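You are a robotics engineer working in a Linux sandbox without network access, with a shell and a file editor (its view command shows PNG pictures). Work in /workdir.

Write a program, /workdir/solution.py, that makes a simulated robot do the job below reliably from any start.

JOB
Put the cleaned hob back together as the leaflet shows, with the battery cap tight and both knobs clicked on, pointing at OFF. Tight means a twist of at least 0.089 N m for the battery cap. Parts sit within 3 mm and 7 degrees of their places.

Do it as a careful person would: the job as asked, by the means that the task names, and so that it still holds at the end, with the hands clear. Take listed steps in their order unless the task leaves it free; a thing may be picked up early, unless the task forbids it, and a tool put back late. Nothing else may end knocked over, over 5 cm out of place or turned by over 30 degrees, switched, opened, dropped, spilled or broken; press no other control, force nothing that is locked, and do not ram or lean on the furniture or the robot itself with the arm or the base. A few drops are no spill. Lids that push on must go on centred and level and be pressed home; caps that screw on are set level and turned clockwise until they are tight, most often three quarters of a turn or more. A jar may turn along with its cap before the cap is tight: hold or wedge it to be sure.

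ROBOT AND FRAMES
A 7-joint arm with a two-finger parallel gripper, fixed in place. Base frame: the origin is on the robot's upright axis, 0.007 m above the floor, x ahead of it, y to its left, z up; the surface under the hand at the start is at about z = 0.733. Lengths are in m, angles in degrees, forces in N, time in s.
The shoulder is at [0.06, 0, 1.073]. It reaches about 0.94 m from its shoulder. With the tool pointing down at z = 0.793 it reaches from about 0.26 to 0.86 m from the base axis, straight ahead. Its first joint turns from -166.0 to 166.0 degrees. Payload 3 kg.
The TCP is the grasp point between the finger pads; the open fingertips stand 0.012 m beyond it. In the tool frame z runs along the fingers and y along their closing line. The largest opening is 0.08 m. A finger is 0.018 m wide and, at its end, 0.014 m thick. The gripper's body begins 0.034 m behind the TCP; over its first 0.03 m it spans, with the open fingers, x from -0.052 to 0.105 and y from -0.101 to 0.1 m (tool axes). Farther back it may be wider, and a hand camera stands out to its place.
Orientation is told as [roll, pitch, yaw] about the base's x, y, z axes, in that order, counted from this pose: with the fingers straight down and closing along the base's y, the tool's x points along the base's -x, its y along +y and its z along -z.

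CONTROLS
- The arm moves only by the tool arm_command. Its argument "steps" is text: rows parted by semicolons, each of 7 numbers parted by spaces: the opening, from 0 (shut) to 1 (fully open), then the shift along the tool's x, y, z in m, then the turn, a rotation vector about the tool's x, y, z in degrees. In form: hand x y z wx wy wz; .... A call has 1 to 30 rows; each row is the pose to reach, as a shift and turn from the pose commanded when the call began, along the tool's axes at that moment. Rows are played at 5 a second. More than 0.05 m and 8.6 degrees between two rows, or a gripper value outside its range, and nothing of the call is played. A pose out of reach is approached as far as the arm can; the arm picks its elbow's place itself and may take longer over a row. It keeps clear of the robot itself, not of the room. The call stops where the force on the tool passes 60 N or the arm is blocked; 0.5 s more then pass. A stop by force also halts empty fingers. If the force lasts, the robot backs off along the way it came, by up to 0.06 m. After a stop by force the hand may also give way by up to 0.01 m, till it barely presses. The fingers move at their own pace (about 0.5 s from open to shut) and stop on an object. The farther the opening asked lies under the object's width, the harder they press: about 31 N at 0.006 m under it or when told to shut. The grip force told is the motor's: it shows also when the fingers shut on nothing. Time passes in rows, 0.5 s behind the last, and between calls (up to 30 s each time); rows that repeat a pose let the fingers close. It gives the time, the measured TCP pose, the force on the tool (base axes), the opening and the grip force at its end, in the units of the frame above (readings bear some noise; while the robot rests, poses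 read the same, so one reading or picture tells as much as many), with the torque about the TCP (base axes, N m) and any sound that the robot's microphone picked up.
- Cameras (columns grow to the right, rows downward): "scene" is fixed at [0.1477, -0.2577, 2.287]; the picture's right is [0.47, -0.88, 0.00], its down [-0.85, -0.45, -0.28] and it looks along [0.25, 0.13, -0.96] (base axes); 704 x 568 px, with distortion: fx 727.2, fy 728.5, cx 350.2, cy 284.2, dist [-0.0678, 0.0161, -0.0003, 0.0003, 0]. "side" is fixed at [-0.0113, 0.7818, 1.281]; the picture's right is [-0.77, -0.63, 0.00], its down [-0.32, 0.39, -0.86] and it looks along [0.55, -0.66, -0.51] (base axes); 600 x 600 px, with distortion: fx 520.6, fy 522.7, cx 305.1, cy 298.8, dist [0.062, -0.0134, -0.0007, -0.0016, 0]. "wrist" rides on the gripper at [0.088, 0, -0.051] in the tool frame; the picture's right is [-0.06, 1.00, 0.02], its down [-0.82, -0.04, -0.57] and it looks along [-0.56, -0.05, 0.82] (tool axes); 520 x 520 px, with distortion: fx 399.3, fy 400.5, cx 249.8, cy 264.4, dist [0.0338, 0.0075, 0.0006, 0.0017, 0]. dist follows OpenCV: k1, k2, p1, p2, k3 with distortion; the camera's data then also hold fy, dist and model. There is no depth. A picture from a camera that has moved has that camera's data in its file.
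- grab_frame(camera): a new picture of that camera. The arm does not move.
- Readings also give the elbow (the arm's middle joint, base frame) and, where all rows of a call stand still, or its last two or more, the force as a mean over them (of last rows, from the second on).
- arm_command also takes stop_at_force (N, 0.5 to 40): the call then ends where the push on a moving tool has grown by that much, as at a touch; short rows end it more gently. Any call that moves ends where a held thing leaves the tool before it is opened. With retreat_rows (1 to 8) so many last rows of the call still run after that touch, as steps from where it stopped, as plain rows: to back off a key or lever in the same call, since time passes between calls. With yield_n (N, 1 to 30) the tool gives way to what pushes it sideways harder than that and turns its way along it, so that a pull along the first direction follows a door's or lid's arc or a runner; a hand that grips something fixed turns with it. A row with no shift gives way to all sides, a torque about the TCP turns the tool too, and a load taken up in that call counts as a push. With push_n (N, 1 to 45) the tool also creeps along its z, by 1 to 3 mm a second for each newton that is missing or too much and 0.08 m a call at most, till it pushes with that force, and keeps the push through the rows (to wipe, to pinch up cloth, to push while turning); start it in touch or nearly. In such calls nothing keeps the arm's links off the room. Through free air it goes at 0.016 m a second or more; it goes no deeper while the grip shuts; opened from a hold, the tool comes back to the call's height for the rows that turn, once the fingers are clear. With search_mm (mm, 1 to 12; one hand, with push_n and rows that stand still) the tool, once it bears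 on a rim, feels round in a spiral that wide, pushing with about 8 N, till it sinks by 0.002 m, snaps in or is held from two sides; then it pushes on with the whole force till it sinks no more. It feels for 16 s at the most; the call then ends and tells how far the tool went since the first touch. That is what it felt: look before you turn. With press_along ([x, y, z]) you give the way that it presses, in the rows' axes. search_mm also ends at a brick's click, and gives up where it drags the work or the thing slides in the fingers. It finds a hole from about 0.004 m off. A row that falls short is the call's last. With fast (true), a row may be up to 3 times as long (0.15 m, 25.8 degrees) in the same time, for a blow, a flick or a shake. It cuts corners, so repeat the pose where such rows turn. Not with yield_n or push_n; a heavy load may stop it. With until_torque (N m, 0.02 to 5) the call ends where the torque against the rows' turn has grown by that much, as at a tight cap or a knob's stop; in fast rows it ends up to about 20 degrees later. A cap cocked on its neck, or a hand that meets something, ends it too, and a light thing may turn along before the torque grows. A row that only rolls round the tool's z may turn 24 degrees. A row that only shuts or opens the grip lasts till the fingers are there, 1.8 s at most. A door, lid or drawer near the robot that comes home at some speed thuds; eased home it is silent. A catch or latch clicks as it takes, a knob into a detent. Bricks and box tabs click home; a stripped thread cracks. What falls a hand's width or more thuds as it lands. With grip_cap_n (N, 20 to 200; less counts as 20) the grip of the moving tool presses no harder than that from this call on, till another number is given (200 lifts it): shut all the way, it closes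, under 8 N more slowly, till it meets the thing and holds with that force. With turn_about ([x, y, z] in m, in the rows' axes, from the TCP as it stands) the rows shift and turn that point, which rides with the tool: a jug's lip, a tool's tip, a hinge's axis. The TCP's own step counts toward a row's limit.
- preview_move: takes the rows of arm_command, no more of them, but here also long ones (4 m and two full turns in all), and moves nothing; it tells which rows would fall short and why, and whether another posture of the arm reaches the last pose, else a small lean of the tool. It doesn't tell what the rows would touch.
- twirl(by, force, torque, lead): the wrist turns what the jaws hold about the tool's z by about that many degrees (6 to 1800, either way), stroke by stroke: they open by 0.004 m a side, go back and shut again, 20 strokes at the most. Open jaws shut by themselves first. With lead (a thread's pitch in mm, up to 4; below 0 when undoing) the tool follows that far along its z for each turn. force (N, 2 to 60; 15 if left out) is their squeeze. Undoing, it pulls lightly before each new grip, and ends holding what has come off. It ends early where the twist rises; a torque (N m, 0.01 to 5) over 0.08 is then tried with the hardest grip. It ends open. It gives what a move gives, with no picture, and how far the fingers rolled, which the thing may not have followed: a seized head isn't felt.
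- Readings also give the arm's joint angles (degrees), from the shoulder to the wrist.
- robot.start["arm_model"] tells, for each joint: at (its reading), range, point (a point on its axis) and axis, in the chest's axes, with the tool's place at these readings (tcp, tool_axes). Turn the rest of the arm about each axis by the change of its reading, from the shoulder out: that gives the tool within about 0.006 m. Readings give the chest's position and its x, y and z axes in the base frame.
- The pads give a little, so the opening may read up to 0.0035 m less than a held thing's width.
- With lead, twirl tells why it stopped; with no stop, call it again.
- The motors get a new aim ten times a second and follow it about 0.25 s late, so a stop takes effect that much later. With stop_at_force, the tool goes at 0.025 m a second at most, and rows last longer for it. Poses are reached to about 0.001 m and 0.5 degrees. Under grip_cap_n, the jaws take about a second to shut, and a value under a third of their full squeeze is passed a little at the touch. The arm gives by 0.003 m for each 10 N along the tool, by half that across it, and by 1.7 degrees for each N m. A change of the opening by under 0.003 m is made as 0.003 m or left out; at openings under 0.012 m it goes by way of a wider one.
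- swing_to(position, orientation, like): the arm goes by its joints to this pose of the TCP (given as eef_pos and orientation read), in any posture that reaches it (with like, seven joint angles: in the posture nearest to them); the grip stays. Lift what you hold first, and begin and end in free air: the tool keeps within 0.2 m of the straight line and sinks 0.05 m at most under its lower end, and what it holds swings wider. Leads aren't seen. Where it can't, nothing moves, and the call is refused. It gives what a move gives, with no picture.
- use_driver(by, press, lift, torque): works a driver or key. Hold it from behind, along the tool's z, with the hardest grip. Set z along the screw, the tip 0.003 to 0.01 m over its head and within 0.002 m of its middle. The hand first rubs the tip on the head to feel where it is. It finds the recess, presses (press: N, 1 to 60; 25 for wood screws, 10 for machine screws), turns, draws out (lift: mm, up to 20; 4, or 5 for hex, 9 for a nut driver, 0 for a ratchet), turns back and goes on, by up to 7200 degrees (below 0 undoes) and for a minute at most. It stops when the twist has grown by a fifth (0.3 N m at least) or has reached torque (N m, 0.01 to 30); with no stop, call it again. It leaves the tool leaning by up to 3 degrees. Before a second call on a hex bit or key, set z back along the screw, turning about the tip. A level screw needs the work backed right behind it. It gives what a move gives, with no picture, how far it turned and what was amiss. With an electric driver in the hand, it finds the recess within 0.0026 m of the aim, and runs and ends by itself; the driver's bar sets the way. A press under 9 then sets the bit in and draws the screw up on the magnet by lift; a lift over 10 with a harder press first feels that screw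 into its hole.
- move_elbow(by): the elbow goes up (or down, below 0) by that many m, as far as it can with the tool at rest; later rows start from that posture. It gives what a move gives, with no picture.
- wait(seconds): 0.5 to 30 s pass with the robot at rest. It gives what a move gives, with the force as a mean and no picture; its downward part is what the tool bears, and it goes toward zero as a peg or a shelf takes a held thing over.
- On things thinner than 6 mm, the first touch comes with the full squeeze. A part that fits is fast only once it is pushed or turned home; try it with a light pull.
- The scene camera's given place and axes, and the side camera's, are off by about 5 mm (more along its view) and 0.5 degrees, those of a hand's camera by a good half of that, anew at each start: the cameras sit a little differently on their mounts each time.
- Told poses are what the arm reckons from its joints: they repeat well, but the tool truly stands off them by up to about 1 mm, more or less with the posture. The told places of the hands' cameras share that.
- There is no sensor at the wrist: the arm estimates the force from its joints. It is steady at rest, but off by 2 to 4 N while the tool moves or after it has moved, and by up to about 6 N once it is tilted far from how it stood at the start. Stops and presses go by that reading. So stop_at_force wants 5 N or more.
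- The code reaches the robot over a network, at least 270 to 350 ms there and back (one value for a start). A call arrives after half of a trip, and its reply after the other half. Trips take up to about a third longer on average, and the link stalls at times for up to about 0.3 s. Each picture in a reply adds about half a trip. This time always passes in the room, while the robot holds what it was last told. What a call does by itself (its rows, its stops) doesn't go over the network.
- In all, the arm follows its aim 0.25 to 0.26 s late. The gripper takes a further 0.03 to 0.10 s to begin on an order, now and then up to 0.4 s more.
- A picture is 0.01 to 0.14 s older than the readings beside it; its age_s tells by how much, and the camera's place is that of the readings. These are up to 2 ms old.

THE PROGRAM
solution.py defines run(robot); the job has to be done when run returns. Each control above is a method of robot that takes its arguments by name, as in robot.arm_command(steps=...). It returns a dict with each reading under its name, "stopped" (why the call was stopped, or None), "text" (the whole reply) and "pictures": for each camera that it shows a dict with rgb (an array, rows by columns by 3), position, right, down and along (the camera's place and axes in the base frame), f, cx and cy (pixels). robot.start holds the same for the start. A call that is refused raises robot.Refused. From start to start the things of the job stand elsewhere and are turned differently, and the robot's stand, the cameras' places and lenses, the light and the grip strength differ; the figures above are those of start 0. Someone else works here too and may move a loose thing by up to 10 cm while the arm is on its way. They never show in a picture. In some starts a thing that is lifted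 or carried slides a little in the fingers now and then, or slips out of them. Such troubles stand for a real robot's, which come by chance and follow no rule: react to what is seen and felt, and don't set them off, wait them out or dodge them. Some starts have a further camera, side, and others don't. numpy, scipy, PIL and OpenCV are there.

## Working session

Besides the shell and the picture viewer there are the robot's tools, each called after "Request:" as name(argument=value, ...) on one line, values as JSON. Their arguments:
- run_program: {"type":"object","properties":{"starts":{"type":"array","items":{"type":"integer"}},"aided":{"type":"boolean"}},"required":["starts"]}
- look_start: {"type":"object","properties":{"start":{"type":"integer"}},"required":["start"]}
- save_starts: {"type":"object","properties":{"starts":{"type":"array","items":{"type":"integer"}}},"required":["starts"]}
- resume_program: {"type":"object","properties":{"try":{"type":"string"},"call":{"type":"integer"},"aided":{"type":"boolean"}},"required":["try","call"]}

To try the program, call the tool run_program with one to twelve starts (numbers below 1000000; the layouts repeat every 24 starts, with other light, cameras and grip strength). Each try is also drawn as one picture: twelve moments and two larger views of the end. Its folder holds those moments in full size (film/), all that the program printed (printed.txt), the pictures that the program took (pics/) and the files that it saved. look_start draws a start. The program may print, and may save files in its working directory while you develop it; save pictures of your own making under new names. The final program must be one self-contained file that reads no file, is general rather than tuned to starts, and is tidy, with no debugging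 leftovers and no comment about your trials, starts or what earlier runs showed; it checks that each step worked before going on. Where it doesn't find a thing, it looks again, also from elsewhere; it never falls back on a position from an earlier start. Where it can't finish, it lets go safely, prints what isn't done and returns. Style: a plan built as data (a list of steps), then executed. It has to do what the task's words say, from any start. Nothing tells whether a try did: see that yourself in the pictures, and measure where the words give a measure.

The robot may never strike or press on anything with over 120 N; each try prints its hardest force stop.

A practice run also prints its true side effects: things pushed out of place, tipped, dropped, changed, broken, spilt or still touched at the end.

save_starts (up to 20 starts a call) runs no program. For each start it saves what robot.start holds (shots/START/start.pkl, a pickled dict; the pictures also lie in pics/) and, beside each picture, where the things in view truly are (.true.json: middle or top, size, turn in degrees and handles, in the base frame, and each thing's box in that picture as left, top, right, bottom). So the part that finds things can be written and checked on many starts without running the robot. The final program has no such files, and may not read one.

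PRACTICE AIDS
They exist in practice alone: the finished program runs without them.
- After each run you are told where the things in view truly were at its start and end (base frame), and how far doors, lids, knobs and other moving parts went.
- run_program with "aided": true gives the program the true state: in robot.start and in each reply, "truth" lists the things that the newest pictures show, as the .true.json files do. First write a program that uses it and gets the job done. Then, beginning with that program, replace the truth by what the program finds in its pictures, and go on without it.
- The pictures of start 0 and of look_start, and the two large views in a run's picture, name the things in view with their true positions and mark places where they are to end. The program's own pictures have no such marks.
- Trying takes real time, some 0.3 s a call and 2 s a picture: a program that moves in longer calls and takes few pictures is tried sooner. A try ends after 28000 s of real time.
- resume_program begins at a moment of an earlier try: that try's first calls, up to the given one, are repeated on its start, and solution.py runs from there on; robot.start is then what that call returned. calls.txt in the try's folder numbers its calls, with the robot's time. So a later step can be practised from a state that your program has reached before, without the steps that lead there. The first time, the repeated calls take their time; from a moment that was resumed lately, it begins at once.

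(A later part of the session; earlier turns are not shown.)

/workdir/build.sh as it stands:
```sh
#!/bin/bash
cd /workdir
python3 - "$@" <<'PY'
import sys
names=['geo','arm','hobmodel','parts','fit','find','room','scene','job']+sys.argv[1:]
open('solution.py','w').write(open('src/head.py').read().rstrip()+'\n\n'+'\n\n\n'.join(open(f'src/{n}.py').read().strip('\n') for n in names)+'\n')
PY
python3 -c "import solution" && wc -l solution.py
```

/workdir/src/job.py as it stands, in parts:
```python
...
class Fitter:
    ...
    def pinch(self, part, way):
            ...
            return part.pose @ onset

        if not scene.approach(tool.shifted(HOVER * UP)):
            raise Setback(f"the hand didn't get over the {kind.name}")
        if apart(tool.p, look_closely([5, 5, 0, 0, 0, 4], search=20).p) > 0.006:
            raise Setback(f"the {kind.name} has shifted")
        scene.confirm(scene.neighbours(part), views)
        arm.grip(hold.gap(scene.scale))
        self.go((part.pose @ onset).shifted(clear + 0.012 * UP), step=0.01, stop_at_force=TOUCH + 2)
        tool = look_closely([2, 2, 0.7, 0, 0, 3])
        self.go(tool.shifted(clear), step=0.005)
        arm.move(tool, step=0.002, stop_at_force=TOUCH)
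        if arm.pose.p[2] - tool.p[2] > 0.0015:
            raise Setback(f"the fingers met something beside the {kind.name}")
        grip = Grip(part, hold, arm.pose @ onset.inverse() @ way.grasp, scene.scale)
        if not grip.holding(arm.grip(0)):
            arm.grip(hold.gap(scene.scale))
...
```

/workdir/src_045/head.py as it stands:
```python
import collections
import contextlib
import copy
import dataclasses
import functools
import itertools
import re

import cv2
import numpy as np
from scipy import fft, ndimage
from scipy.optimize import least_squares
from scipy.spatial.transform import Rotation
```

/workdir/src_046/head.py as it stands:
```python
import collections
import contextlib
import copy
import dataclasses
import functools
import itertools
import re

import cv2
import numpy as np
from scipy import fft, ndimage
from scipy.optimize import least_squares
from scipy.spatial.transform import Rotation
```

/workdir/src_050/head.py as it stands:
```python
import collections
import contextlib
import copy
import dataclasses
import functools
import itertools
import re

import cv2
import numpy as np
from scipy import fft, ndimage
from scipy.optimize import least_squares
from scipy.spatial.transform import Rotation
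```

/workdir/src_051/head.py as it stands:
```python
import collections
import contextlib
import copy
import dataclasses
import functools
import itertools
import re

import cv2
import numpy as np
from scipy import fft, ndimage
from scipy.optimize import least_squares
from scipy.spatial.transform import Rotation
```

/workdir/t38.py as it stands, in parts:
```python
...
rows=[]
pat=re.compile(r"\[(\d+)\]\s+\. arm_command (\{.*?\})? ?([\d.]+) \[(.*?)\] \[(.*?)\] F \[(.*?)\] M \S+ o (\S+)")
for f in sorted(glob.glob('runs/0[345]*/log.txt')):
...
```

Request:
run_program(starts=[4810,226,155,4806,228,2422,2419,238,2412,4803,221,171], aided=false)

```text
start 4810: the program ran to its end; ended at 1572 s after 770 calls; force stops 0; side effects: none; picture: runs/059_start4810/film.png
truly, at the start (base frame, m): demonstration hob middle [0.467, -0.057, 0.792], turned -92.0 degrees; wide-holed drip bowl middle [0.638, 0.27, 0.75], turned -165.0 degrees; large burner head middle [0.642, -0.555, 0.753], turned -138.0 degrees; large flame ring middle [0.698, -0.283, 0.749], turned -170.0 degrees; large burner cap middle [0.727, 0.047, 0.751], turned -167.0 degrees; pan support middle [0.399, 0.279, 0.773], turned -93.0 degrees; narrow-holed drip bowl middle [0.612, -0.401, 0.75], turned -75.0 degrees; small burner head middle [0.616, 0.544, 0.753], turned -9.0 degrees; small flame ring middle [0.678, -0.124, 0.749], turned 120.0 degrees; small burner cap middle [0.831, -0.389, 0.751], turned 80.0 degrees; pan support middle [0.43, -0.405, 0.773], turned -95.0 degrees; spark battery middle [0.298, -0.419, 0.769], turned 61.0 degrees; gas knob middle [0.41, 0.507, 0.756], turned -109.0 degrees; gas knob middle [0.467, -0.63, 0.756], turned -143.0 degrees; battery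 cap middle [0.524, 0.364, 0.755], turned -72.0 degrees
truly, at the end (base frame, m): demonstration hob middle [0.467, -0.057, 0.792], turned -92.0 degrees; wide-holed drip bowl middle [0.511, 0.047, 0.82], turned 177.0 degrees; large burner head middle [0.51, 0.046, 0.829], turned -93.0 degrees; large flame ring middle [0.511, 0.046, 0.839], turned -143.0 degrees; large burner cap middle [0.512, 0.047, 0.847], turned -155.0 degrees; pan support middle [0.512, 0.046, 0.843], turned -92.0 degrees; narrow-holed drip bowl middle [0.504, -0.164, 0.82], turned -86.0 degrees; small burner head middle [0.503, -0.164, 0.829], turned -92.0 degrees; small flame ring middle [0.503, -0.164, 0.839], turned -17.0 degrees; small burner cap middle [0.503, -0.164, 0.847], turned -57.0 degrees; pan support middle [0.502, -0.164, 0.843], turned -92.0 degrees; spark battery middle [0.359, -0.053, 0.809], turned 103.0 degrees; gas knob middle [0.363, 0.052, 0.828], turned -91.0 degrees; gas knob middle [0.355, -0.157, 0.828], turned -90.0 degrees; battery cap middle [0.359, -0.053, 0.827], turned -163.0 degrees
Setback: the narrow-holed drip bowl doesn't sit right.
The hob is back together.

start 226: the program ran to its end; ended at 1727 s after 825 calls; force stops 0; side effects: none; picture: runs/059_start226/film.png
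truly, at the start (base frame, m): demonstration hob middle [0.467, -0.057, 0.792], turned -92.0 degrees; wide-holed drip bowl middle [0.638, 0.27, 0.75], turned -165.0 degrees; large burner head middle [0.642, -0.555, 0.753], turned -138.0 degrees; large flame ring middle [0.698, -0.283, 0.749], turned -170.0 degrees; large burner cap middle [0.727, 0.047, 0.751], turned -167.0 degrees; pan support middle [0.399, 0.279, 0.773], turned -93.0 degrees; narrow-holed drip bowl middle [0.612, -0.401, 0.75], turned -75.0 degrees; small burner head middle [0.616, 0.544, 0.753], turned -9.0 degrees; small flame ring middle [0.678, -0.124, 0.749], turned 120.0 degrees; small burner cap middle [0.831, -0.389, 0.751], turned 80.0 degrees; pan support middle [0.43, -0.405, 0.773], turned -95.0 degrees; spark battery middle [0.298, -0.419, 0.769], turned 61.0 degrees; gas knob middle [0.41, 0.507, 0.756], turned -109.0 degrees; gas knob middle [0.467, -0.63, 0.756], turned -143.0 degrees; battery cap middle [0.524, 0.364, 0.755], turned -72.0 degrees
truly, at the end (base frame, m): demonstration hob middle [0.468, -0.057, 0.792], turned -92.0 degrees; wide-holed drip bowl middle [0.513, 0.046, 0.82], turned 176.0 degrees; large burner head middle [0.512, 0.046, 0.829], turned -92.0 degrees; large flame ring middle [0.513, 0.046, 0.839], turned -172.0 degrees; large burner cap middle [0.513, 0.046, 0.847], turned -155.0 degrees; pan support middle [0.511, 0.046, 0.843], turned -92.0 degrees; narrow-holed drip bowl middle [0.504, -0.165, 0.82], turned -15.0 degrees; small burner head middle [0.504, -0.164, 0.829], turned -88.0 degrees; small flame ring middle [0.505, -0.164, 0.839], turned -17.0 degrees; small burner cap middle [0.506, -0.164, 0.847], turned -42.0 degrees; pan support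 middle [0.503, -0.164, 0.843], turned -92.0 degrees; spark battery middle [0.36, -0.054, 0.809], turned 106.0 degrees; gas knob middle [0.364, 0.051, 0.828], turned -92.0 degrees; gas knob middle [0.356, -0.158, 0.828], turned -90.0 degrees; battery cap middle [0.36, -0.054, 0.827], turned -164.0 degrees
Setback: the narrow-holed drip bowl doesn't sit right.
Setback: the arm stopped: stopped in row 9: the held thing left the tool; the commanded pose is now the measured one.
The hob is back together.

start 155: the program ran to its end; ended at 1693 s after 792 calls; force stops 1, the hardest at 60 N; side effects: none; picture: runs/059_start155/film.png
truly, at the start (base frame, m): demonstration hob middle [0.438, 0.101, 0.798], turned -91.0 degrees; wide-holed drip bowl middle [0.667, -0.211, 0.757], turned -108.0 degrees; large burner head middle [0.692, -0.044, 0.759], turned -41.0 degrees; large flame ring middle [0.784, -0.2, 0.756], turned -116.0 degrees; large burner cap middle [0.638, 0.139, 0.757], turned -135.0 degrees; pan support middle [0.343, 0.452, 0.779], turned -85.0 degrees; narrow-holed drip bowl middle [0.587, 0.458, 0.757], turned -95.0 degrees; small burner head middle [0.725, -0.34, 0.759], turned -169.0 degrees; small flame ring middle [0.747, 0.422, 0.756], turned 99.0 degrees; small burner cap middle [0.403, 0.592, 0.757], turned 158.0 degrees; pan support middle [0.369, -0.333, 0.779], turned -170.0 degrees; spark battery middle [0.346, -0.479, 0.775], turned 10.0 degrees; gas knob middle [0.584, -0.478, 0.763], turned -154.0 degrees; gas knob middle [0.895, -0.147, 0.763], turned 126.0 degrees; battery cap middle [0.259, 0.585, 0.762], turned 105.0 degrees
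truly, at the end (base frame, m): demonstration hob middle [0.439, 0.101, 0.798], turned -91.0 degrees; wide-holed drip bowl middle [0.482, 0.205, 0.827], turned -48.0 degrees; large burner head middle [0.482, 0.205, 0.835], turned -91.0 degrees; large flame ring middle [0.482, 0.205, 0.846], turned -102.0 degrees; large burner cap middle [0.482, 0.205, 0.853], turned 133.0 degrees; pan support middle [0.483, 0.205, 0.849], turned -91.0 degrees; narrow-holed drip bowl middle [0.476, -0.006, 0.827], turned -148.0 degrees; small burner head middle [0.476, -0.005, 0.835], turned -91.0 degrees; small flame ring middle [0.476, -0.005, 0.846], turned 128.0 degrees; small burner cap middle [0.476, -0.004, 0.853], turned 97.0 degrees; pan support middle [0.478, -0.006, 0.849], turned -92.0 degrees; spark battery middle [0.331, 0.104, 0.815], turned 110.0 degrees; gas knob middle [0.328, -0.002, 0.835], turned -93.0 degrees; gas knob middle [0.333, 0.209, 0.835], turned -93.0 degrees; battery cap middle [0.331, 0.104, 0.834], turned 145.0 degrees
Setback: the large burner head is no longer where it was.
The hob is back together.

start 4806: the program ran to its end; ended at 1671 s after 759 calls; force stops 1, the hardest at 60 N; side effects: none; picture: runs/059_start4806/film.png
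truly, at the start (base frame, m): demonstration hob middle [0.407, 0.091, 0.782], turned -84.0 degrees; wide-holed drip bowl middle [0.586, -0.24, 0.742], turned -75.0 degrees; large burner head middle [0.654, 0.571, 0.745], turned 116.0 degrees; large flame ring middle [0.646, -0.375, 0.741], turned 112.0 degrees; large burner cap middle [0.8, 0.43, 0.743], turned -102.0 degrees; pan support middle [0.365, 0.457, 0.764], turned -88.0 degrees; narrow-holed drip bowl middle [0.551, 0.465, 0.742], turned -93.0 degrees; small burner head middle [0.762, -0.264, 0.745], turned -174.0 degrees; small flame ring middle [0.648, -0.016, 0.741], turned 165.0 degrees; small burner cap middle [0.722, 0.539, 0.743], turned -25.0 degrees; pan support middle [0.413, -0.263, 0.764], turned 180.0 degrees; spark battery middle [0.424, -0.441, 0.76], turned -28.0 degrees; gas knob middle [0.439, 0.601, 0.748], turned 141.0 degrees; gas knob middle [0.514, -0.378, 0.748], turned 74.0 degrees; battery cap middle [0.503, 0.642, 0.747], turned 50.0 degrees
truly, at the end (base frame, m): demonstration hob middle [0.405, 0.091, 0.782], turned -84.0 degrees; wide-holed drip bowl middle [0.433, 0.195, 0.81], turned -22.0 degrees; large burner head middle [0.433, 0.196, 0.818], turned -85.0 degrees; large flame ring middle [0.433, 0.197, 0.828], turned 120.0 degrees; large burner cap middle [0.433, 0.197, 0.836], turned 159.0 degrees; pan support middle [0.432, 0.196, 0.832], turned -84.0 degrees; narrow-holed drip bowl middle [0.455, -0.006, 0.81], turned -149.0 degrees; small burner head middle [0.454, -0.006, 0.818], turned -84.0 degrees; small flame ring middle [0.454, -0.006, 0.828], turned 51.0 degrees; small burner cap middle [0.455, -0.006, 0.836], turned 161.0 degrees; pan support middle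 [0.453, -0.007, 0.832], turned -174.0 degrees; spark battery middle [0.301, 0.08, 0.798], turned 10.0 degrees; gas knob middle [0.29, 0.181, 0.818], turned -87.0 degrees; gas knob middle [0.311, -0.021, 0.818], turned -81.0 degrees; battery cap middle [0.3, 0.08, 0.817], turned -104.0 degrees
Setback: the large flame ring is no longer where it was.
The hob is back together.

start 228: the program ran to its end; ended at 1653 s after 776 calls; force stops 3, the hardest at 102 N; side effects: none; picture: runs/059_start228/film.png
truly, at the start (base frame, m): demonstration hob middle [0.464, 0.075, 0.796], turned -103.0 degrees; wide-holed drip bowl middle [0.578, 0.433, 0.756], turned -118.0 degrees; large burner head middle [0.723, 0.171, 0.759], turned -153.0 degrees; large flame ring middle [0.65, 0.629, 0.755], turned 151.0 degrees; large burner cap middle [0.728, 0.006, 0.757], turned 167.0 degrees; pan support middle [0.401, 0.46, 0.778], turned -106.0 degrees; narrow-holed drip bowl middle [0.821, -0.266, 0.756], turned -106.0 degrees; small burner head middle [0.674, 0.555, 0.759], turned -159.0 degrees; small flame ring middle [0.657, -0.417, 0.755], turned 17.0 degrees; small burner cap middle [0.563, -0.339, 0.757], turned 172.0 degrees; pan support middle [0.398, -0.3, 0.778], turned -87.0 degrees; spark battery middle [0.497, -0.409, 0.774], turned -52.0 degrees; gas knob middle [0.368, 0.598, 0.762], turned -54.0 degrees; gas knob middle [0.555, 0.549, 0.762], turned 30.0 degrees; battery cap middle [0.774, -0.101, 0.761], turned 47.0 degrees
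truly, at the end (base frame, m): demonstration hob middle [0.461, 0.077, 0.796], turned -103.0 degrees; wide-holed drip bowl middle [0.522, 0.166, 0.823], turned -149.0 degrees; large burner head middle [0.521, 0.166, 0.831], turned -103.0 degrees; large flame ring middle [0.522, 0.166, 0.841], turned 33.0 degrees; large burner cap middle [0.523, 0.166, 0.849], turned -176.0 degrees; pan support middle [0.521, 0.166, 0.845], turned -103.0 degrees; narrow-holed drip bowl middle [0.477, -0.03, 0.823], turned -88.0 degrees; small burner head middle [0.476, -0.03, 0.831], turned -102.0 degrees; small flame ring middle [0.477, -0.03, 0.841], turned 19.0 degrees; small burner cap middle [0.477, -0.03, 0.849], turned -156.0 degrees; pan support middle [0.477, -0.03, 0.845], turned -13.0 degrees; spark battery middle [0.361, 0.1, 0.812], turned 41.0 degrees; gas knob middle [0.337, 0.002, 0.831], turned -99.0 degrees; gas knob middle [0.383, 0.199, 0.831], turned -106.0 degrees; battery cap middle [0.36, 0.101, 0.83], turned 107.0 degrees
Setback: the small flame ring is no longer where it was.
Setback: the knob has not clicked on pointing at OFF.
The hob is back together.

start 2422: the program ran to its end; ended at 1734 s after 794 calls; force stops 0; side effects: none; picture: runs/059_start2422/film.png
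truly, at the start (base frame, m): demonstration hob middle [0.446, -0.011, 0.793], turned -85.0 degrees; wide-holed drip bowl middle [0.639, -0.337, 0.752], turned -69.0 degrees; large burner head middle [0.727, 0.467, 0.754], turned 14.0 degrees; large flame ring middle [0.668, 0.148, 0.751], turned 156.0 degrees; large burner cap middle [0.687, 0.319, 0.752], turned 71.0 degrees; pan support middle [0.36, 0.321, 0.774], turned -87.0 degrees; narrow-holed drip bowl middle [0.554, 0.349, 0.752], turned -110.0 degrees; small burner head middle [0.497, -0.567, 0.754], turned 142.0 degrees; small flame ring middle [0.689, -0.472, 0.751], turned -150.0 degrees; small burner cap middle [0.511, -0.477, 0.752], turned -113.0 degrees; pan support middle [0.39, -0.361, 0.774], turned -87.0 degrees; spark battery middle [0.414, -0.562, 0.77], turned 32.0 degrees; gas knob middle [0.689, -0.087, 0.758], turned -35.0 degrees; gas knob middle [0.438, 0.496, 0.758], turned 104.0 degrees; battery cap middle [0.346, 0.572, 0.757], turned -132.0 degrees
truly, at the end (base frame, m): demonstration hob middle [0.445, -0.011, 0.793], turned -85.0 degrees; wide-holed drip bowl middle [0.476, 0.098, 0.822], turned -8.0 degrees; large burner head middle [0.476, 0.098, 0.831], turned -85.0 degrees; large flame ring middle [0.477, 0.098, 0.841], turned 26.0 degrees; large burner cap middle [0.478, 0.099, 0.849], turned 61.0 degrees; pan support middle [0.477, 0.098, 0.845], turned -85.0 degrees; narrow-holed drip bowl middle [0.495, -0.112, 0.822], turned 178.0 degrees; small burner head middle [0.494, -0.113, 0.831], turned -85.0 degrees; small flame ring middle [0.495, -0.113, 0.841], turned -130.0 degrees; small burner cap middle [0.495, -0.113, 0.849], turned -78.0 degrees; pan support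 middle [0.494, -0.112, 0.845], turned -86.0 degrees; spark battery middle [0.336, -0.02, 0.81], turned 67.0 degrees; gas knob middle [0.328, 0.085, 0.83], turned -85.0 degrees; gas knob middle [0.346, -0.125, 0.83], turned -82.0 degrees; battery cap middle [0.337, -0.02, 0.829], turned 34.0 degrees
Setback: the wide-holed drip bowl doesn't sit right.
The hob is back together.

start 2419: the program ran to its end; ended at 1397 s after 700 calls; force stops 0; side effects: none; picture: runs/059_start2419/film.png
truly, at the start (base frame, m): demonstration hob middle [0.342, 0.323, 0.783], turned -47.0 degrees; wide-holed drip bowl middle [0.4, 0.798, 0.743], turned -40.0 degrees; large burner head middle [0.497, 0.501, 0.746], turned -8.0 degrees; large flame ring middle [0.887, 0.155, 0.742], turned -166.0 degrees; large burner cap middle [0.248, 0.717, 0.744], turned -29.0 degrees; pan support middle [0.07, 0.53, 0.765], turned -57.0 degrees; narrow-holed drip bowl middle [0.64, 0.111, 0.743], turned -170.0 degrees; small burner head middle [0.827, 0.043, 0.746], turned -72.0 degrees; small flame ring middle [0.649, 0.357, 0.742], turned 170.0 degrees; small burner cap middle [0.578, 0.355, 0.744], turned -48.0 degrees; pan support middle [0.5, 0.002, 0.765], turned -52.0 degrees; spark battery middle [0.516, -0.143, 0.761], turned 65.0 degrees; gas knob middle [0.757, 0.019, 0.749], turned -144.0 degrees; gas knob middle [0.122, 0.715, 0.749], turned 176.0 degrees; battery cap middle [-0.03, 0.611, 0.748], turned 4.0 degrees
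truly, at the end (base frame, m): demonstration hob middle [0.342, 0.323, 0.783], turned -48.0 degrees; wide-holed drip bowl middle [0.303, 0.423, 0.81], turned -73.0 degrees; large burner head middle [0.303, 0.423, 0.818], turned -45.0 degrees; large flame ring middle [0.303, 0.424, 0.828], turned 157.0 degrees; large burner cap middle [0.303, 0.423, 0.835], turned -47.0 degrees; pan support middle [0.303, 0.422, 0.831], turned -48.0 degrees; narrow-holed drip bowl middle [0.438, 0.276, 0.81], turned -128.0 degrees; small burner head middle [0.438, 0.275, 0.818], turned -47.0 degrees; small flame ring middle [0.439, 0.277, 0.828], turned -133.0 degrees; small burner cap middle [0.439, 0.276, 0.835], turned -171.0 degrees; pan support middle [0.439, 0.275, 0.831], turned -48.0 degrees; spark battery middle [0.266, 0.254, 0.799], turned 92.0 degrees; gas knob middle [0.334, 0.18, 0.817], turned -45.0 degrees; gas knob middle [0.199, 0.328, 0.817], turned -49.0 degrees; battery cap middle [0.266, 0.254, 0.817], turned -36.0 degrees
The hob is back together.

start 238: the program ran to its end; ended at 1630 s after 777 calls; force stops 1, the hardest at 65 N; side effects: none; picture: runs/059_start238/film.png
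truly, at the start (base frame, m): demonstration hob middle [0.446, -0.011, 0.793], turned -85.0 degrees; wide-holed drip bowl middle [0.639, -0.337, 0.752], turned -69.0 degrees; large burner head middle [0.727, 0.467, 0.754], turned 14.0 degrees; large flame ring middle [0.668, 0.148, 0.751], turned 156.0 degrees; large burner cap middle [0.687, 0.319, 0.752], turned 71.0 degrees; pan support middle [0.36, 0.321, 0.774], turned -87.0 degrees; narrow-holed drip bowl middle [0.554, 0.349, 0.752], turned -110.0 degrees; small burner head middle [0.497, -0.567, 0.754], turned 142.0 degrees; small flame ring middle [0.689, -0.472, 0.751], turned -150.0 degrees; small burner cap middle [0.511, -0.477, 0.752], turned -113.0 degrees; pan support middle [0.39, -0.361, 0.774], turned -87.0 degrees; spark battery middle [0.414, -0.562, 0.77], turned 32.0 degrees; gas knob middle [0.689, -0.087, 0.758], turned -35.0 degrees; gas knob middle [0.438, 0.496, 0.758], turned 104.0 degrees; battery cap middle [0.346, 0.572, 0.757], turned -132.0 degrees
truly, at the end (base frame, m): demonstration hob middle [0.444, -0.013, 0.793], turned -85.0 degrees; wide-holed drip bowl middle [0.474, 0.096, 0.822], turned -103.0 degrees; large burner head middle [0.474, 0.096, 0.831], turned -84.0 degrees; large flame ring middle [0.475, 0.096, 0.841], turned 26.0 degrees; large burner cap middle [0.475, 0.096, 0.849], turned 61.0 degrees; pan support middle [0.475, 0.096, 0.845], turned -85.0 degrees; narrow-holed drip bowl middle [0.495, -0.114, 0.822], turned 180.0 degrees; small burner head middle [0.494, -0.115, 0.831], turned -84.0 degrees; small flame ring middle [0.495, -0.114, 0.841], turned -129.0 degrees; small burner cap middle [0.495, -0.114, 0.849], turned -78.0 degrees; pan support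 middle [0.494, -0.115, 0.845], turned -85.0 degrees; spark battery middle [0.336, -0.024, 0.81], turned 67.0 degrees; gas knob middle [0.326, 0.082, 0.83], turned -86.0 degrees; gas knob middle [0.346, -0.128, 0.83], turned -85.0 degrees; battery cap middle [0.336, -0.023, 0.829], turned 35.0 degrees
Setback: the wide-holed drip bowl doesn't sit right.
Setback: the knob doesn't sit right.
The hob is back together.

start 2412: the program ran to its end; ended at 1595 s after 759 calls; force stops 0; side effects: none; picture: runs/059_start2412/film.png
truly, at the start (base frame, m): demonstration hob middle [0.464, 0.076, 0.796], turned -103.0 degrees; wide-holed drip bowl middle [0.578, 0.433, 0.756], turned -118.0 degrees; large burner head middle [0.723, 0.171, 0.759], turned -153.0 degrees; large flame ring middle [0.649, 0.63, 0.755], turned 151.0 degrees; large burner cap middle [0.728, 0.006, 0.757], turned 167.0 degrees; pan support middle [0.401, 0.46, 0.778], turned -106.0 degrees; narrow-holed drip bowl middle [0.821, -0.265, 0.756], turned -106.0 degrees; small burner head middle [0.674, 0.555, 0.759], turned -158.0 degrees; small flame ring middle [0.657, -0.416, 0.755], turned 18.0 degrees; small burner cap middle [0.564, -0.339, 0.757], turned 172.0 degrees; pan support middle [0.398, -0.3, 0.778], turned -87.0 degrees; spark battery middle [0.497, -0.408, 0.774], turned -52.0 degrees; gas knob middle [0.367, 0.599, 0.762], turned -54.0 degrees; gas knob middle [0.554, 0.55, 0.762], turned 30.0 degrees; battery cap middle [0.774, -0.101, 0.761], turned 47.0 degrees
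truly, at the end (base frame, m): demonstration hob middle [0.464, 0.076, 0.796], turned -103.0 degrees; wide-holed drip bowl middle [0.525, 0.166, 0.823], turned -149.0 degrees; large burner head middle [0.523, 0.165, 0.831], turned -103.0 degrees; large flame ring middle [0.524, 0.166, 0.841], turned -42.0 degrees; large burner cap middle [0.524, 0.166, 0.849], turned -176.0 degrees; pan support middle [0.524, 0.165, 0.845], turned -103.0 degrees; narrow-holed drip bowl middle [0.479, -0.031, 0.823], turned -88.0 degrees; small burner head middle [0.48, -0.031, 0.831], turned -102.0 degrees; small flame ring middle [0.48, -0.031, 0.841], turned 36.0 degrees; small burner cap middle [0.481, -0.031, 0.849], turned -156.0 degrees; pan support middle [0.48, -0.03, 0.845], turned -12.0 degrees; spark battery middle [0.363, 0.099, 0.812], turned 56.0 degrees; gas knob middle [0.341, 0.001, 0.831], turned -103.0 degrees; gas knob middle [0.386, 0.197, 0.831], turned -103.0 degrees; battery cap middle [0.363, 0.099, 0.83], turned 107.0 degrees
The hob is back together.

start 4803: the program ran to its end; ended at 1792 s after 833 calls; force stops 0; side effects: none; picture: runs/059_start4803/film.png
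truly, at the start (base frame, m): demonstration hob middle [0.415, 0.095, 0.794], turned -85.0 degrees; wide-holed drip bowl middle [0.62, -0.273, 0.756], turned -78.0 degrees; large burner head middle [0.567, 0.534, 0.758], turned -55.0 degrees; large flame ring middle [0.557, -0.383, 0.755], turned 108.0 degrees; large burner cap middle [0.743, 0.427, 0.756], turned -148.0 degrees; pan support middle [0.37, 0.416, 0.777], turned -95.0 degrees; narrow-holed drip bowl middle [0.588, 0.406, 0.756], turned 63.0 degrees; small burner head middle [0.432, 0.586, 0.758], turned -78.0 degrees; small flame ring middle [0.666, 0.238, 0.755], turned -75.0 degrees; small burner cap middle [0.757, -0.338, 0.756], turned -15.0 degrees; pan support middle [0.397, -0.29, 0.777], turned -71.0 degrees; spark battery middle [0.422, -0.437, 0.773], turned -95.0 degrees; gas knob middle [0.672, -0.09, 0.761], turned 146.0 degrees; gas knob middle [0.244, 0.509, 0.761], turned 53.0 degrees; battery cap middle [0.624, -0.509, 0.76], turned -17.0 degrees
truly, at the end (base frame, m): demonstration hob middle [0.415, 0.096, 0.794], turned -85.0 degrees; wide-holed drip bowl middle [0.445, 0.196, 0.821], turned -31.0 degrees; large burner head middle [0.444, 0.197, 0.829], turned -87.0 degrees; large flame ring middle [0.444, 0.197, 0.838], turned -124.0 degrees; large burner cap middle [0.445, 0.197, 0.845], turned -84.0 degrees; pan support middle [0.444, 0.197, 0.842], turned -85.0 degrees; narrow-holed drip bowl middle [0.46, 0.002, 0.821], turned 24.0 degrees; small burner head middle [0.46, 0.002, 0.829], turned -86.0 degrees; small flame ring middle [0.461, 0.002, 0.838], turned -100.0 degrees; small burner cap middle [0.461, 0.003, 0.845], turned 37.0 degrees; pan support middle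 [0.46, 0.002, 0.842], turned -86.0 degrees; spark battery middle [0.315, 0.088, 0.81], turned -28.0 degrees; gas knob middle [0.323, -0.009, 0.828], turned -85.0 degrees; gas knob middle [0.307, 0.186, 0.828], turned -86.0 degrees; battery cap middle [0.315, 0.088, 0.827], turned -134.0 degrees
Setback: the large burner head is no longer where it was.
Setback: the arm stopped: stopped in row 10: the held thing left the tool; the commanded pose is now the measured one.
Setback: the knob has not clicked on pointing at OFF.
The hob is back together.

start 221: the program ran to its end; ended at 1704 s after 804 calls; force stops 0; side effects: none; picture: runs/059_start221/film.png
truly, at the start (base frame, m): demonstration hob middle [0.485, 0.046, 0.792], turned -90.0 degrees; wide-holed drip bowl middle [0.612, 0.382, 0.753], turned -101.0 degrees; large burner head middle [0.723, 0.545, 0.755], turned -40.0 degrees; large flame ring middle [0.719, 0.216, 0.752], turned -24.0 degrees; large burner cap middle [0.688, 0.11, 0.753], turned 140.0 degrees; pan support middle [0.42, 0.434, 0.774], turned -96.0 degrees; narrow-holed drip bowl middle [0.542, -0.375, 0.753], turned -95.0 degrees; small burner head middle [0.773, 0.335, 0.755], turned -113.0 degrees; small flame ring middle [0.708, -0.164, 0.752], turned 117.0 degrees; small burner cap middle [0.65, -0.431, 0.753], turned -150.0 degrees; pan support middle [0.348, -0.294, 0.774], turned -96.0 degrees; spark battery middle [0.478, -0.46, 0.77], turned 117.0 degrees; gas knob middle [0.56, -0.532, 0.759], turned -172.0 degrees; gas knob middle [0.546, 0.577, 0.759], turned -24.0 degrees; battery cap middle [0.375, 0.587, 0.758], turned -29.0 degrees
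truly, at the end (base frame, m): demonstration hob middle [0.486, 0.046, 0.792], turned -90.0 degrees; wide-holed drip bowl middle [0.523, 0.145, 0.819], turned -148.0 degrees; large burner head middle [0.523, 0.146, 0.827], turned -89.0 degrees; large flame ring middle [0.523, 0.147, 0.837], turned -158.0 degrees; large burner cap middle [0.523, 0.147, 0.844], turned 50.0 degrees; pan support middle [0.523, 0.146, 0.841], turned -90.0 degrees; narrow-holed drip bowl middle [0.523, -0.053, 0.819], turned -155.0 degrees; small burner head middle [0.524, -0.053, 0.827], turned -90.0 degrees; small flame ring middle [0.525, -0.053, 0.837], turned 118.0 degrees; small burner cap middle [0.526, -0.053, 0.844], turned -119.0 degrees; pan support middle [0.524, -0.052, 0.841], turned -90.0 degrees; spark battery middle [0.383, 0.046, 0.808], turned 176.0 degrees; gas knob middle [0.384, -0.054, 0.827], turned -86.0 degrees; gas knob middle [0.383, 0.145, 0.827], turned -90.0 degrees; battery cap middle [0.383, 0.046, 0.826], turned 120.0 degrees
Setback: the narrow-holed drip bowl doesn't sit right.
Setback: the narrow-holed drip bowl has shifted.
The hob is back together.

start 171: the program ran to its end; ended at 1654 s after 746 calls; force stops 0; side effects: none; picture: runs/059_start171/film.png
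truly, at the start (base frame, m): demonstration hob middle [0.415, 0.095, 0.794], turned -85.0 degrees; wide-holed drip bowl middle [0.62, -0.272, 0.756], turned -78.0 degrees; large burner head middle [0.567, 0.534, 0.758], turned -55.0 degrees; large flame ring middle [0.557, -0.383, 0.755], turned 108.0 degrees; large burner cap middle [0.743, 0.427, 0.756], turned -148.0 degrees; pan support middle [0.37, 0.416, 0.777], turned -95.0 degrees; narrow-holed drip bowl middle [0.588, 0.406, 0.756], turned 63.0 degrees; small burner head middle [0.432, 0.586, 0.758], turned -78.0 degrees; small flame ring middle [0.666, 0.239, 0.755], turned -75.0 degrees; small burner cap middle [0.757, -0.337, 0.756], turned -15.0 degrees; pan support middle [0.397, -0.29, 0.777], turned -71.0 degrees; spark battery middle [0.422, -0.436, 0.773], turned -95.0 degrees; gas knob middle [0.672, -0.09, 0.761], turned 146.0 degrees; gas knob middle [0.244, 0.509, 0.761], turned 53.0 degrees; battery cap middle [0.624, -0.509, 0.76], turned -17.0 degrees
truly, at the end (base frame, m): demonstration hob middle [0.414, 0.095, 0.794], turned -85.0 degrees; wide-holed drip bowl middle [0.443, 0.195, 0.821], turned -32.0 degrees; large burner head middle [0.443, 0.195, 0.829], turned -85.0 degrees; large flame ring middle [0.443, 0.195, 0.838], turned 143.0 degrees; large burner cap middle [0.444, 0.196, 0.845], turned -83.0 degrees; pan support middle [0.442, 0.196, 0.842], turned -85.0 degrees; narrow-holed drip bowl middle [0.46, 0.0, 0.821], turned 25.0 degrees; small burner head middle [0.459, 0.001, 0.829], turned -85.0 degrees; small flame ring middle [0.46, 0.001, 0.838], turned -115.0 degrees; small burner cap middle [0.46, 0.001, 0.845], turned 5.0 degrees; pan support middle [0.46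, 0.0, 0.842], turned -85.0 degrees; spark battery middle [0.314, 0.086, 0.81], turned -29.0 degrees; gas knob middle [0.322, -0.011, 0.828], turned -85.0 degrees; gas knob middle [0.305, 0.183, 0.828], turned -87.0 degrees; battery cap middle [0.314, 0.086, 0.827], turned -133.0 degrees
Setback: the wide-holed drip bowl is no longer where it was.
The hob is back together.
```

```bash
cd /workdir; python3 - <<'E'
import glob,re
for f in sorted(glob.glob('runs/059*/log.txt')):
    L=open(f).read()
    print(f[14:18],*["%s/%s:F%.0f%s"%(m[0],m[1],float(m[2].split()[-1]),m[3].strip()) for m in re.findall(r"PUSH top lean (\d+) rel (\S+) F \[(.*?)\] slid \[.*?\] jump \[.*?\](.*)",L)],'| limits',re.findall(r'\[(\d+)\].*limit at (\d+)',L))
E
```

```text
155/ 0/0:F35 14/-90:F34 | limits [('764', '60')]
171/ 4/-0:F31 15/-90:F24 | limits []
221/ 0/0:F26 0/0:F28 0/-0:F28 0/-0:F28 0/-0:F37 0/0:F38 0/-0:F38 0/-0:F19 | limits []
226/ 4/0:F33 4/0:F41 4/0:F37 0/0:F36 0/-0:F37 0/0:F37 0/0:F37 | limits []
228/ 0/-0:F38 9/-90:F22 10/-90:F20 15/-90:F20 10/-90:F19 | limits [('577', '93'), ('605', '93'), ('627', '102')]
238/ 9/-90:F30 0/0:F7 | limits [('505', '65')]
2412 0/-0:F34 0/0:F32 0/0:F31 1/0:F32 10/-90:F19 10/-90:F17 10/-90:F17 10/-90:F18 | limits []
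2419 0/-0:F36 0/-0:F6 0/-0:F18 | limits []
2422 9/-89:F30 9/-90:F29 9/-90:F29 9/-90:F29 0/-0:F26 0/0:F26 0/0:F3 0/-0:F27 | limits []
4803 4/0:F33 15/-90:F30 15/-90:F30 15/-90:F30 15/-90:F30 | limits []
4806 10/0:F33 19/-90:F33 20/-90:F31 | limits [('326', '60')]
4810 0/-0:F35 0/0:F34 0/-0:F4 0/0:F36 0/0:F36 0/0:F36 0/-0:F35 0/0:F37 | limits []
```

```bash
cd /workdir && sh_(){ echo "== $1"; awk -F'[][]' -v a=$2 -v b=$3 '$2>=a && $2<=b' runs/059_start$1/log.txt | grep -v " fit " | sed -E 's/ J \[.*//; s/arm_command//; s/ +/ /g; s/the force on the tool//; s/stop_at_force/s/' | cut -c1-135; }; sh_ 155 763 764; sh_ 4806 325 326; sh_ 238 503 505; sh_ 228 574 578;  sh_ 228 603 606; sh_ 228 625 628; grep -h "INSPECT knob\|PUSH\|heard: \(pop\|snap\)" runs/059_start228/log.txt | sed -E 's/ +/ /g' | cut -c1-120 | head -32
```

```text
== 155
[763] . {'s': 7} 1615.6 [0.411, -0.3257, 0.8029] [0.0, 0.1, 9.9] F [3.5, -1.1, 1.4] M 0.31 o 0.0222
[764] . 1616.7 [0.411, -0.3254, 0.803] [0.0, 0.0, 9.9] F [1.9, -2.0, 0.8] M 0.21 o 0.0068
[764] ! ['stopped in row 1:  passed its limit at 60 N (the '] 
== 4806
[325] . 762.4 [0.3027, 0.0797, 0.841] [0.1, 14.9, 31.5] F [-0.5, 1.8, -0.3] M 0.06 o 0.0281
[326] . {'s': 7} 766.5 [0.3035, 0.0796, 0.8262] [0.5, 14.9, 31.5] F [0.4, 0.9, 1.3] M 0.08 o 0.0281
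[326] ! ['stopped in row 15:  passed its limit at 60 N (the'] 
== 238
[503] . 1115.0 [0.3293, 0.0865, 0.8625] [0.0, 25.1, 94.7] F [-0.2, -1.8, 1.6] M 0.14 o 0.043
[504] . {'s': 7} 1117.2 [0.3294, 0.0861, 0.8428] [0.0, 25.0, 94.7] F [-1.4, -1.7, 2.7] M 0.13 o 0.043
[505] . 1118.2 [0.3263, 0.0857, 0.8428] [0.3, 25.1, 94.7] F [-4.2, 0.7, 4.8] M 0.14 o 0.0337
[505] ! ['stopped in row 1:  passed its limit at 65 N (the '] 
== 228
[574] . 1242.1 [0.3339, 0.0005, 0.886] [-0.1, 9.5, -12.5] F [1.0, 0.2, -3.0] M 0.08 o 0.0
[575] . 1246.8 [0.3408, -0.001, 0.8634] [0.0, 24.9, 77.6] F [0.0, 1.8, -0.2] M -0.05 o 0.0419
[576] . {'s': 7} 1249.1 [0.3414, -0.0007, 0.8441] [0.0, 24.9, 77.5] F [-0.8, 0.1, -0.5] M 0.11 o 0.0419
[577] . 1250.2 [0.3397, 0.0, 0.8439] [0.1, 25.0, 77.3] F [-1.3, 1.0, -0.4] M 0.13 o 0.0319
[577] ! ['stopped in row 1:  passed its limit at 93 N (the '] 
[578] . 1251.5 [0.3397, 0.0, 0.8439] [0.1, 25.0, 77.3] F [-0.2, 1.8, -3.4] M 0.1 o 0.0319
== 228
[603] . 1295.9 [0.3409, -0.001, 0.863] [-0.1, 25.1, 77.4] F [-1.6, -0.9, -1.5] M 0.28 o 0.0416
[604] . {'s': 7} 1298.2 [0.3413, -0.0012, 0.8443] [-0.2, 25.0, 77.4] F [-0.4, 0.3, -0.2] M 0.19 o 0.0416
[605] . 1299.3 [0.3382, -0.0003, 0.8441] [0.1, 25.2, 77.2] F [-2.5, 2.2, 0.6] M -0.04 o 0.0319
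[605] ! ['stopped in row 1:  passed its limit at 93 N (the '] 
[606] . 1300.6 [0.3382, -0.0003, 0.8441] [0.2, 25.1, 77.2] F [-0.8, 4.5, -3.7] M 0.0 o 0.0319
== 228
[625] . 1338.4 [0.3409, -0.0009, 0.8632] [0.0, 24.8, 77.8] F [0.5, 1.1, -1.0] M 0.06 o 0.0417
[626] . {'s': 7} 1340.7 [0.3411, -0.0014, 0.844] [0.0, 24.8, 77.8] F [-0.6, -0.1, -1.4] M 0.17 o 0.0417
[627] . 1341.9 [0.3374, -0.0006, 0.8438] [0.5, 25.0, 77.7] F [-3.2, 0.8, 0.7] M 0.18 o 0.0319
[627] ! ['stopped in row 1:  passed its limit at 102 N (the'] 
[628] . 1343.2 [0.3373, -0.0006, 0.8438] [0.5, 25.0, 77.7] F [1.8, -0.8, -7.6] M 0.18 o 0.0319
[413] INSPECT knob True [-0.1 -0.1 -0.7] [ 0.5 -0.2 -2.9]
[441] ! ['heard: snap'] 
[442] PUSH top lean 0 rel -0 F [-5. -3.2 38.3] slid [ 0.4 -0.1 -0.4] jump [-0.6 -0.4 -0.9] 
[526] INSPECT knob True [ 0.1 0.1 -0.4] [ 0.5 -0. -2.1]
[549] INSPECT knob True [-0.1 0.3 -0.6] [ 0.6 -0.8 -1.1]
[572] ! ['heard: snap'] 
[573] PUSH top lean 9 rel -90 F [-2.2 -0.3 22.2] slid [ 0.4 0.1 -0.4] jump [-0.5 -0.1 -0.8] 
[584] ! ['heard: pop'] 
[600] ! ['heard: snap'] 
[601] PUSH top lean 10 rel -90 F [-4.1 1.1 19.5] slid [ 0.4 -0.1 -0.7] jump [-0.2 0.4 -0.9] 
[633] ! ['heard: pop'] 
[661] ! ['heard: snap'] 
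[662] PUSH top lean 15 rel -90 F [-1.3 1.4 20.2] slid [ 0.8 -0.4 -0.4] jump [-0.2 0.4 -1.1] 
[667] INSPECT knob False [-0.1 -0.1 0.1] [ 0.2 1.1 13.1]
[685] ! ['heard: pop'] 
[700] ! ['heard: snap'] 
[701] PUSH top lean 10 rel -90 F [-1. -1.7 19. ] slid [ 0.4 0. -0.4] jump [-0.1 -0.1 -1. ] 
[706] INSPECT knob True [-0.1 0.1 -0.5] [ 0.5 -0.1 4.5]
```

```bash
cd /workdir && grep -h "INSPECT knob\|heard: \(pop\|snap\)" runs/059_start4803/log.txt | sed -E 's/ +/ /g' | cut -c1-120 | head -20
```

```text
[448] INSPECT knob True [ 0.3 0.4 -0. ] [ 0.3 -0.2 -0.7]
[474] ! ['heard: snap'] 
[555] INSPECT knob True [ 0. -0.1 -0.3] [ 0.3 -0.3 0.2]
[578] INSPECT knob True [ 1. -0.1 0. ] [0. 0. 1.4]
[603] INSPECT knob True [ 0.5 -0.2 -0.4] [-1. -0. -0.7]
[628] ! ['heard: snap'] 
[639] ! ['heard: pop'] 
[657] ! ['heard: snap'] 
[668] ! ['heard: pop'] 
[686] ! ['heard: snap'] 
[724] INSPECT knob False [-0.1 -0. 0.1] [0. 1.1 5.7]
[741] ! ['heard: pop'] 
[758] ! ['heard: snap'] 
[764] INSPECT knob True [ 0. -0.1 -0.4] [-1. 0.4 1. ]
```

```bash
cd /workdir && ./build.sh; grep -nE "_log|pickle|truth|open\(" solution.py; awk 'length>120' solution.py; python3 -c "import solution"; cp -r src src_060; cp solution.py solution_060_clean.py
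```

```text
1970 solution.py
```

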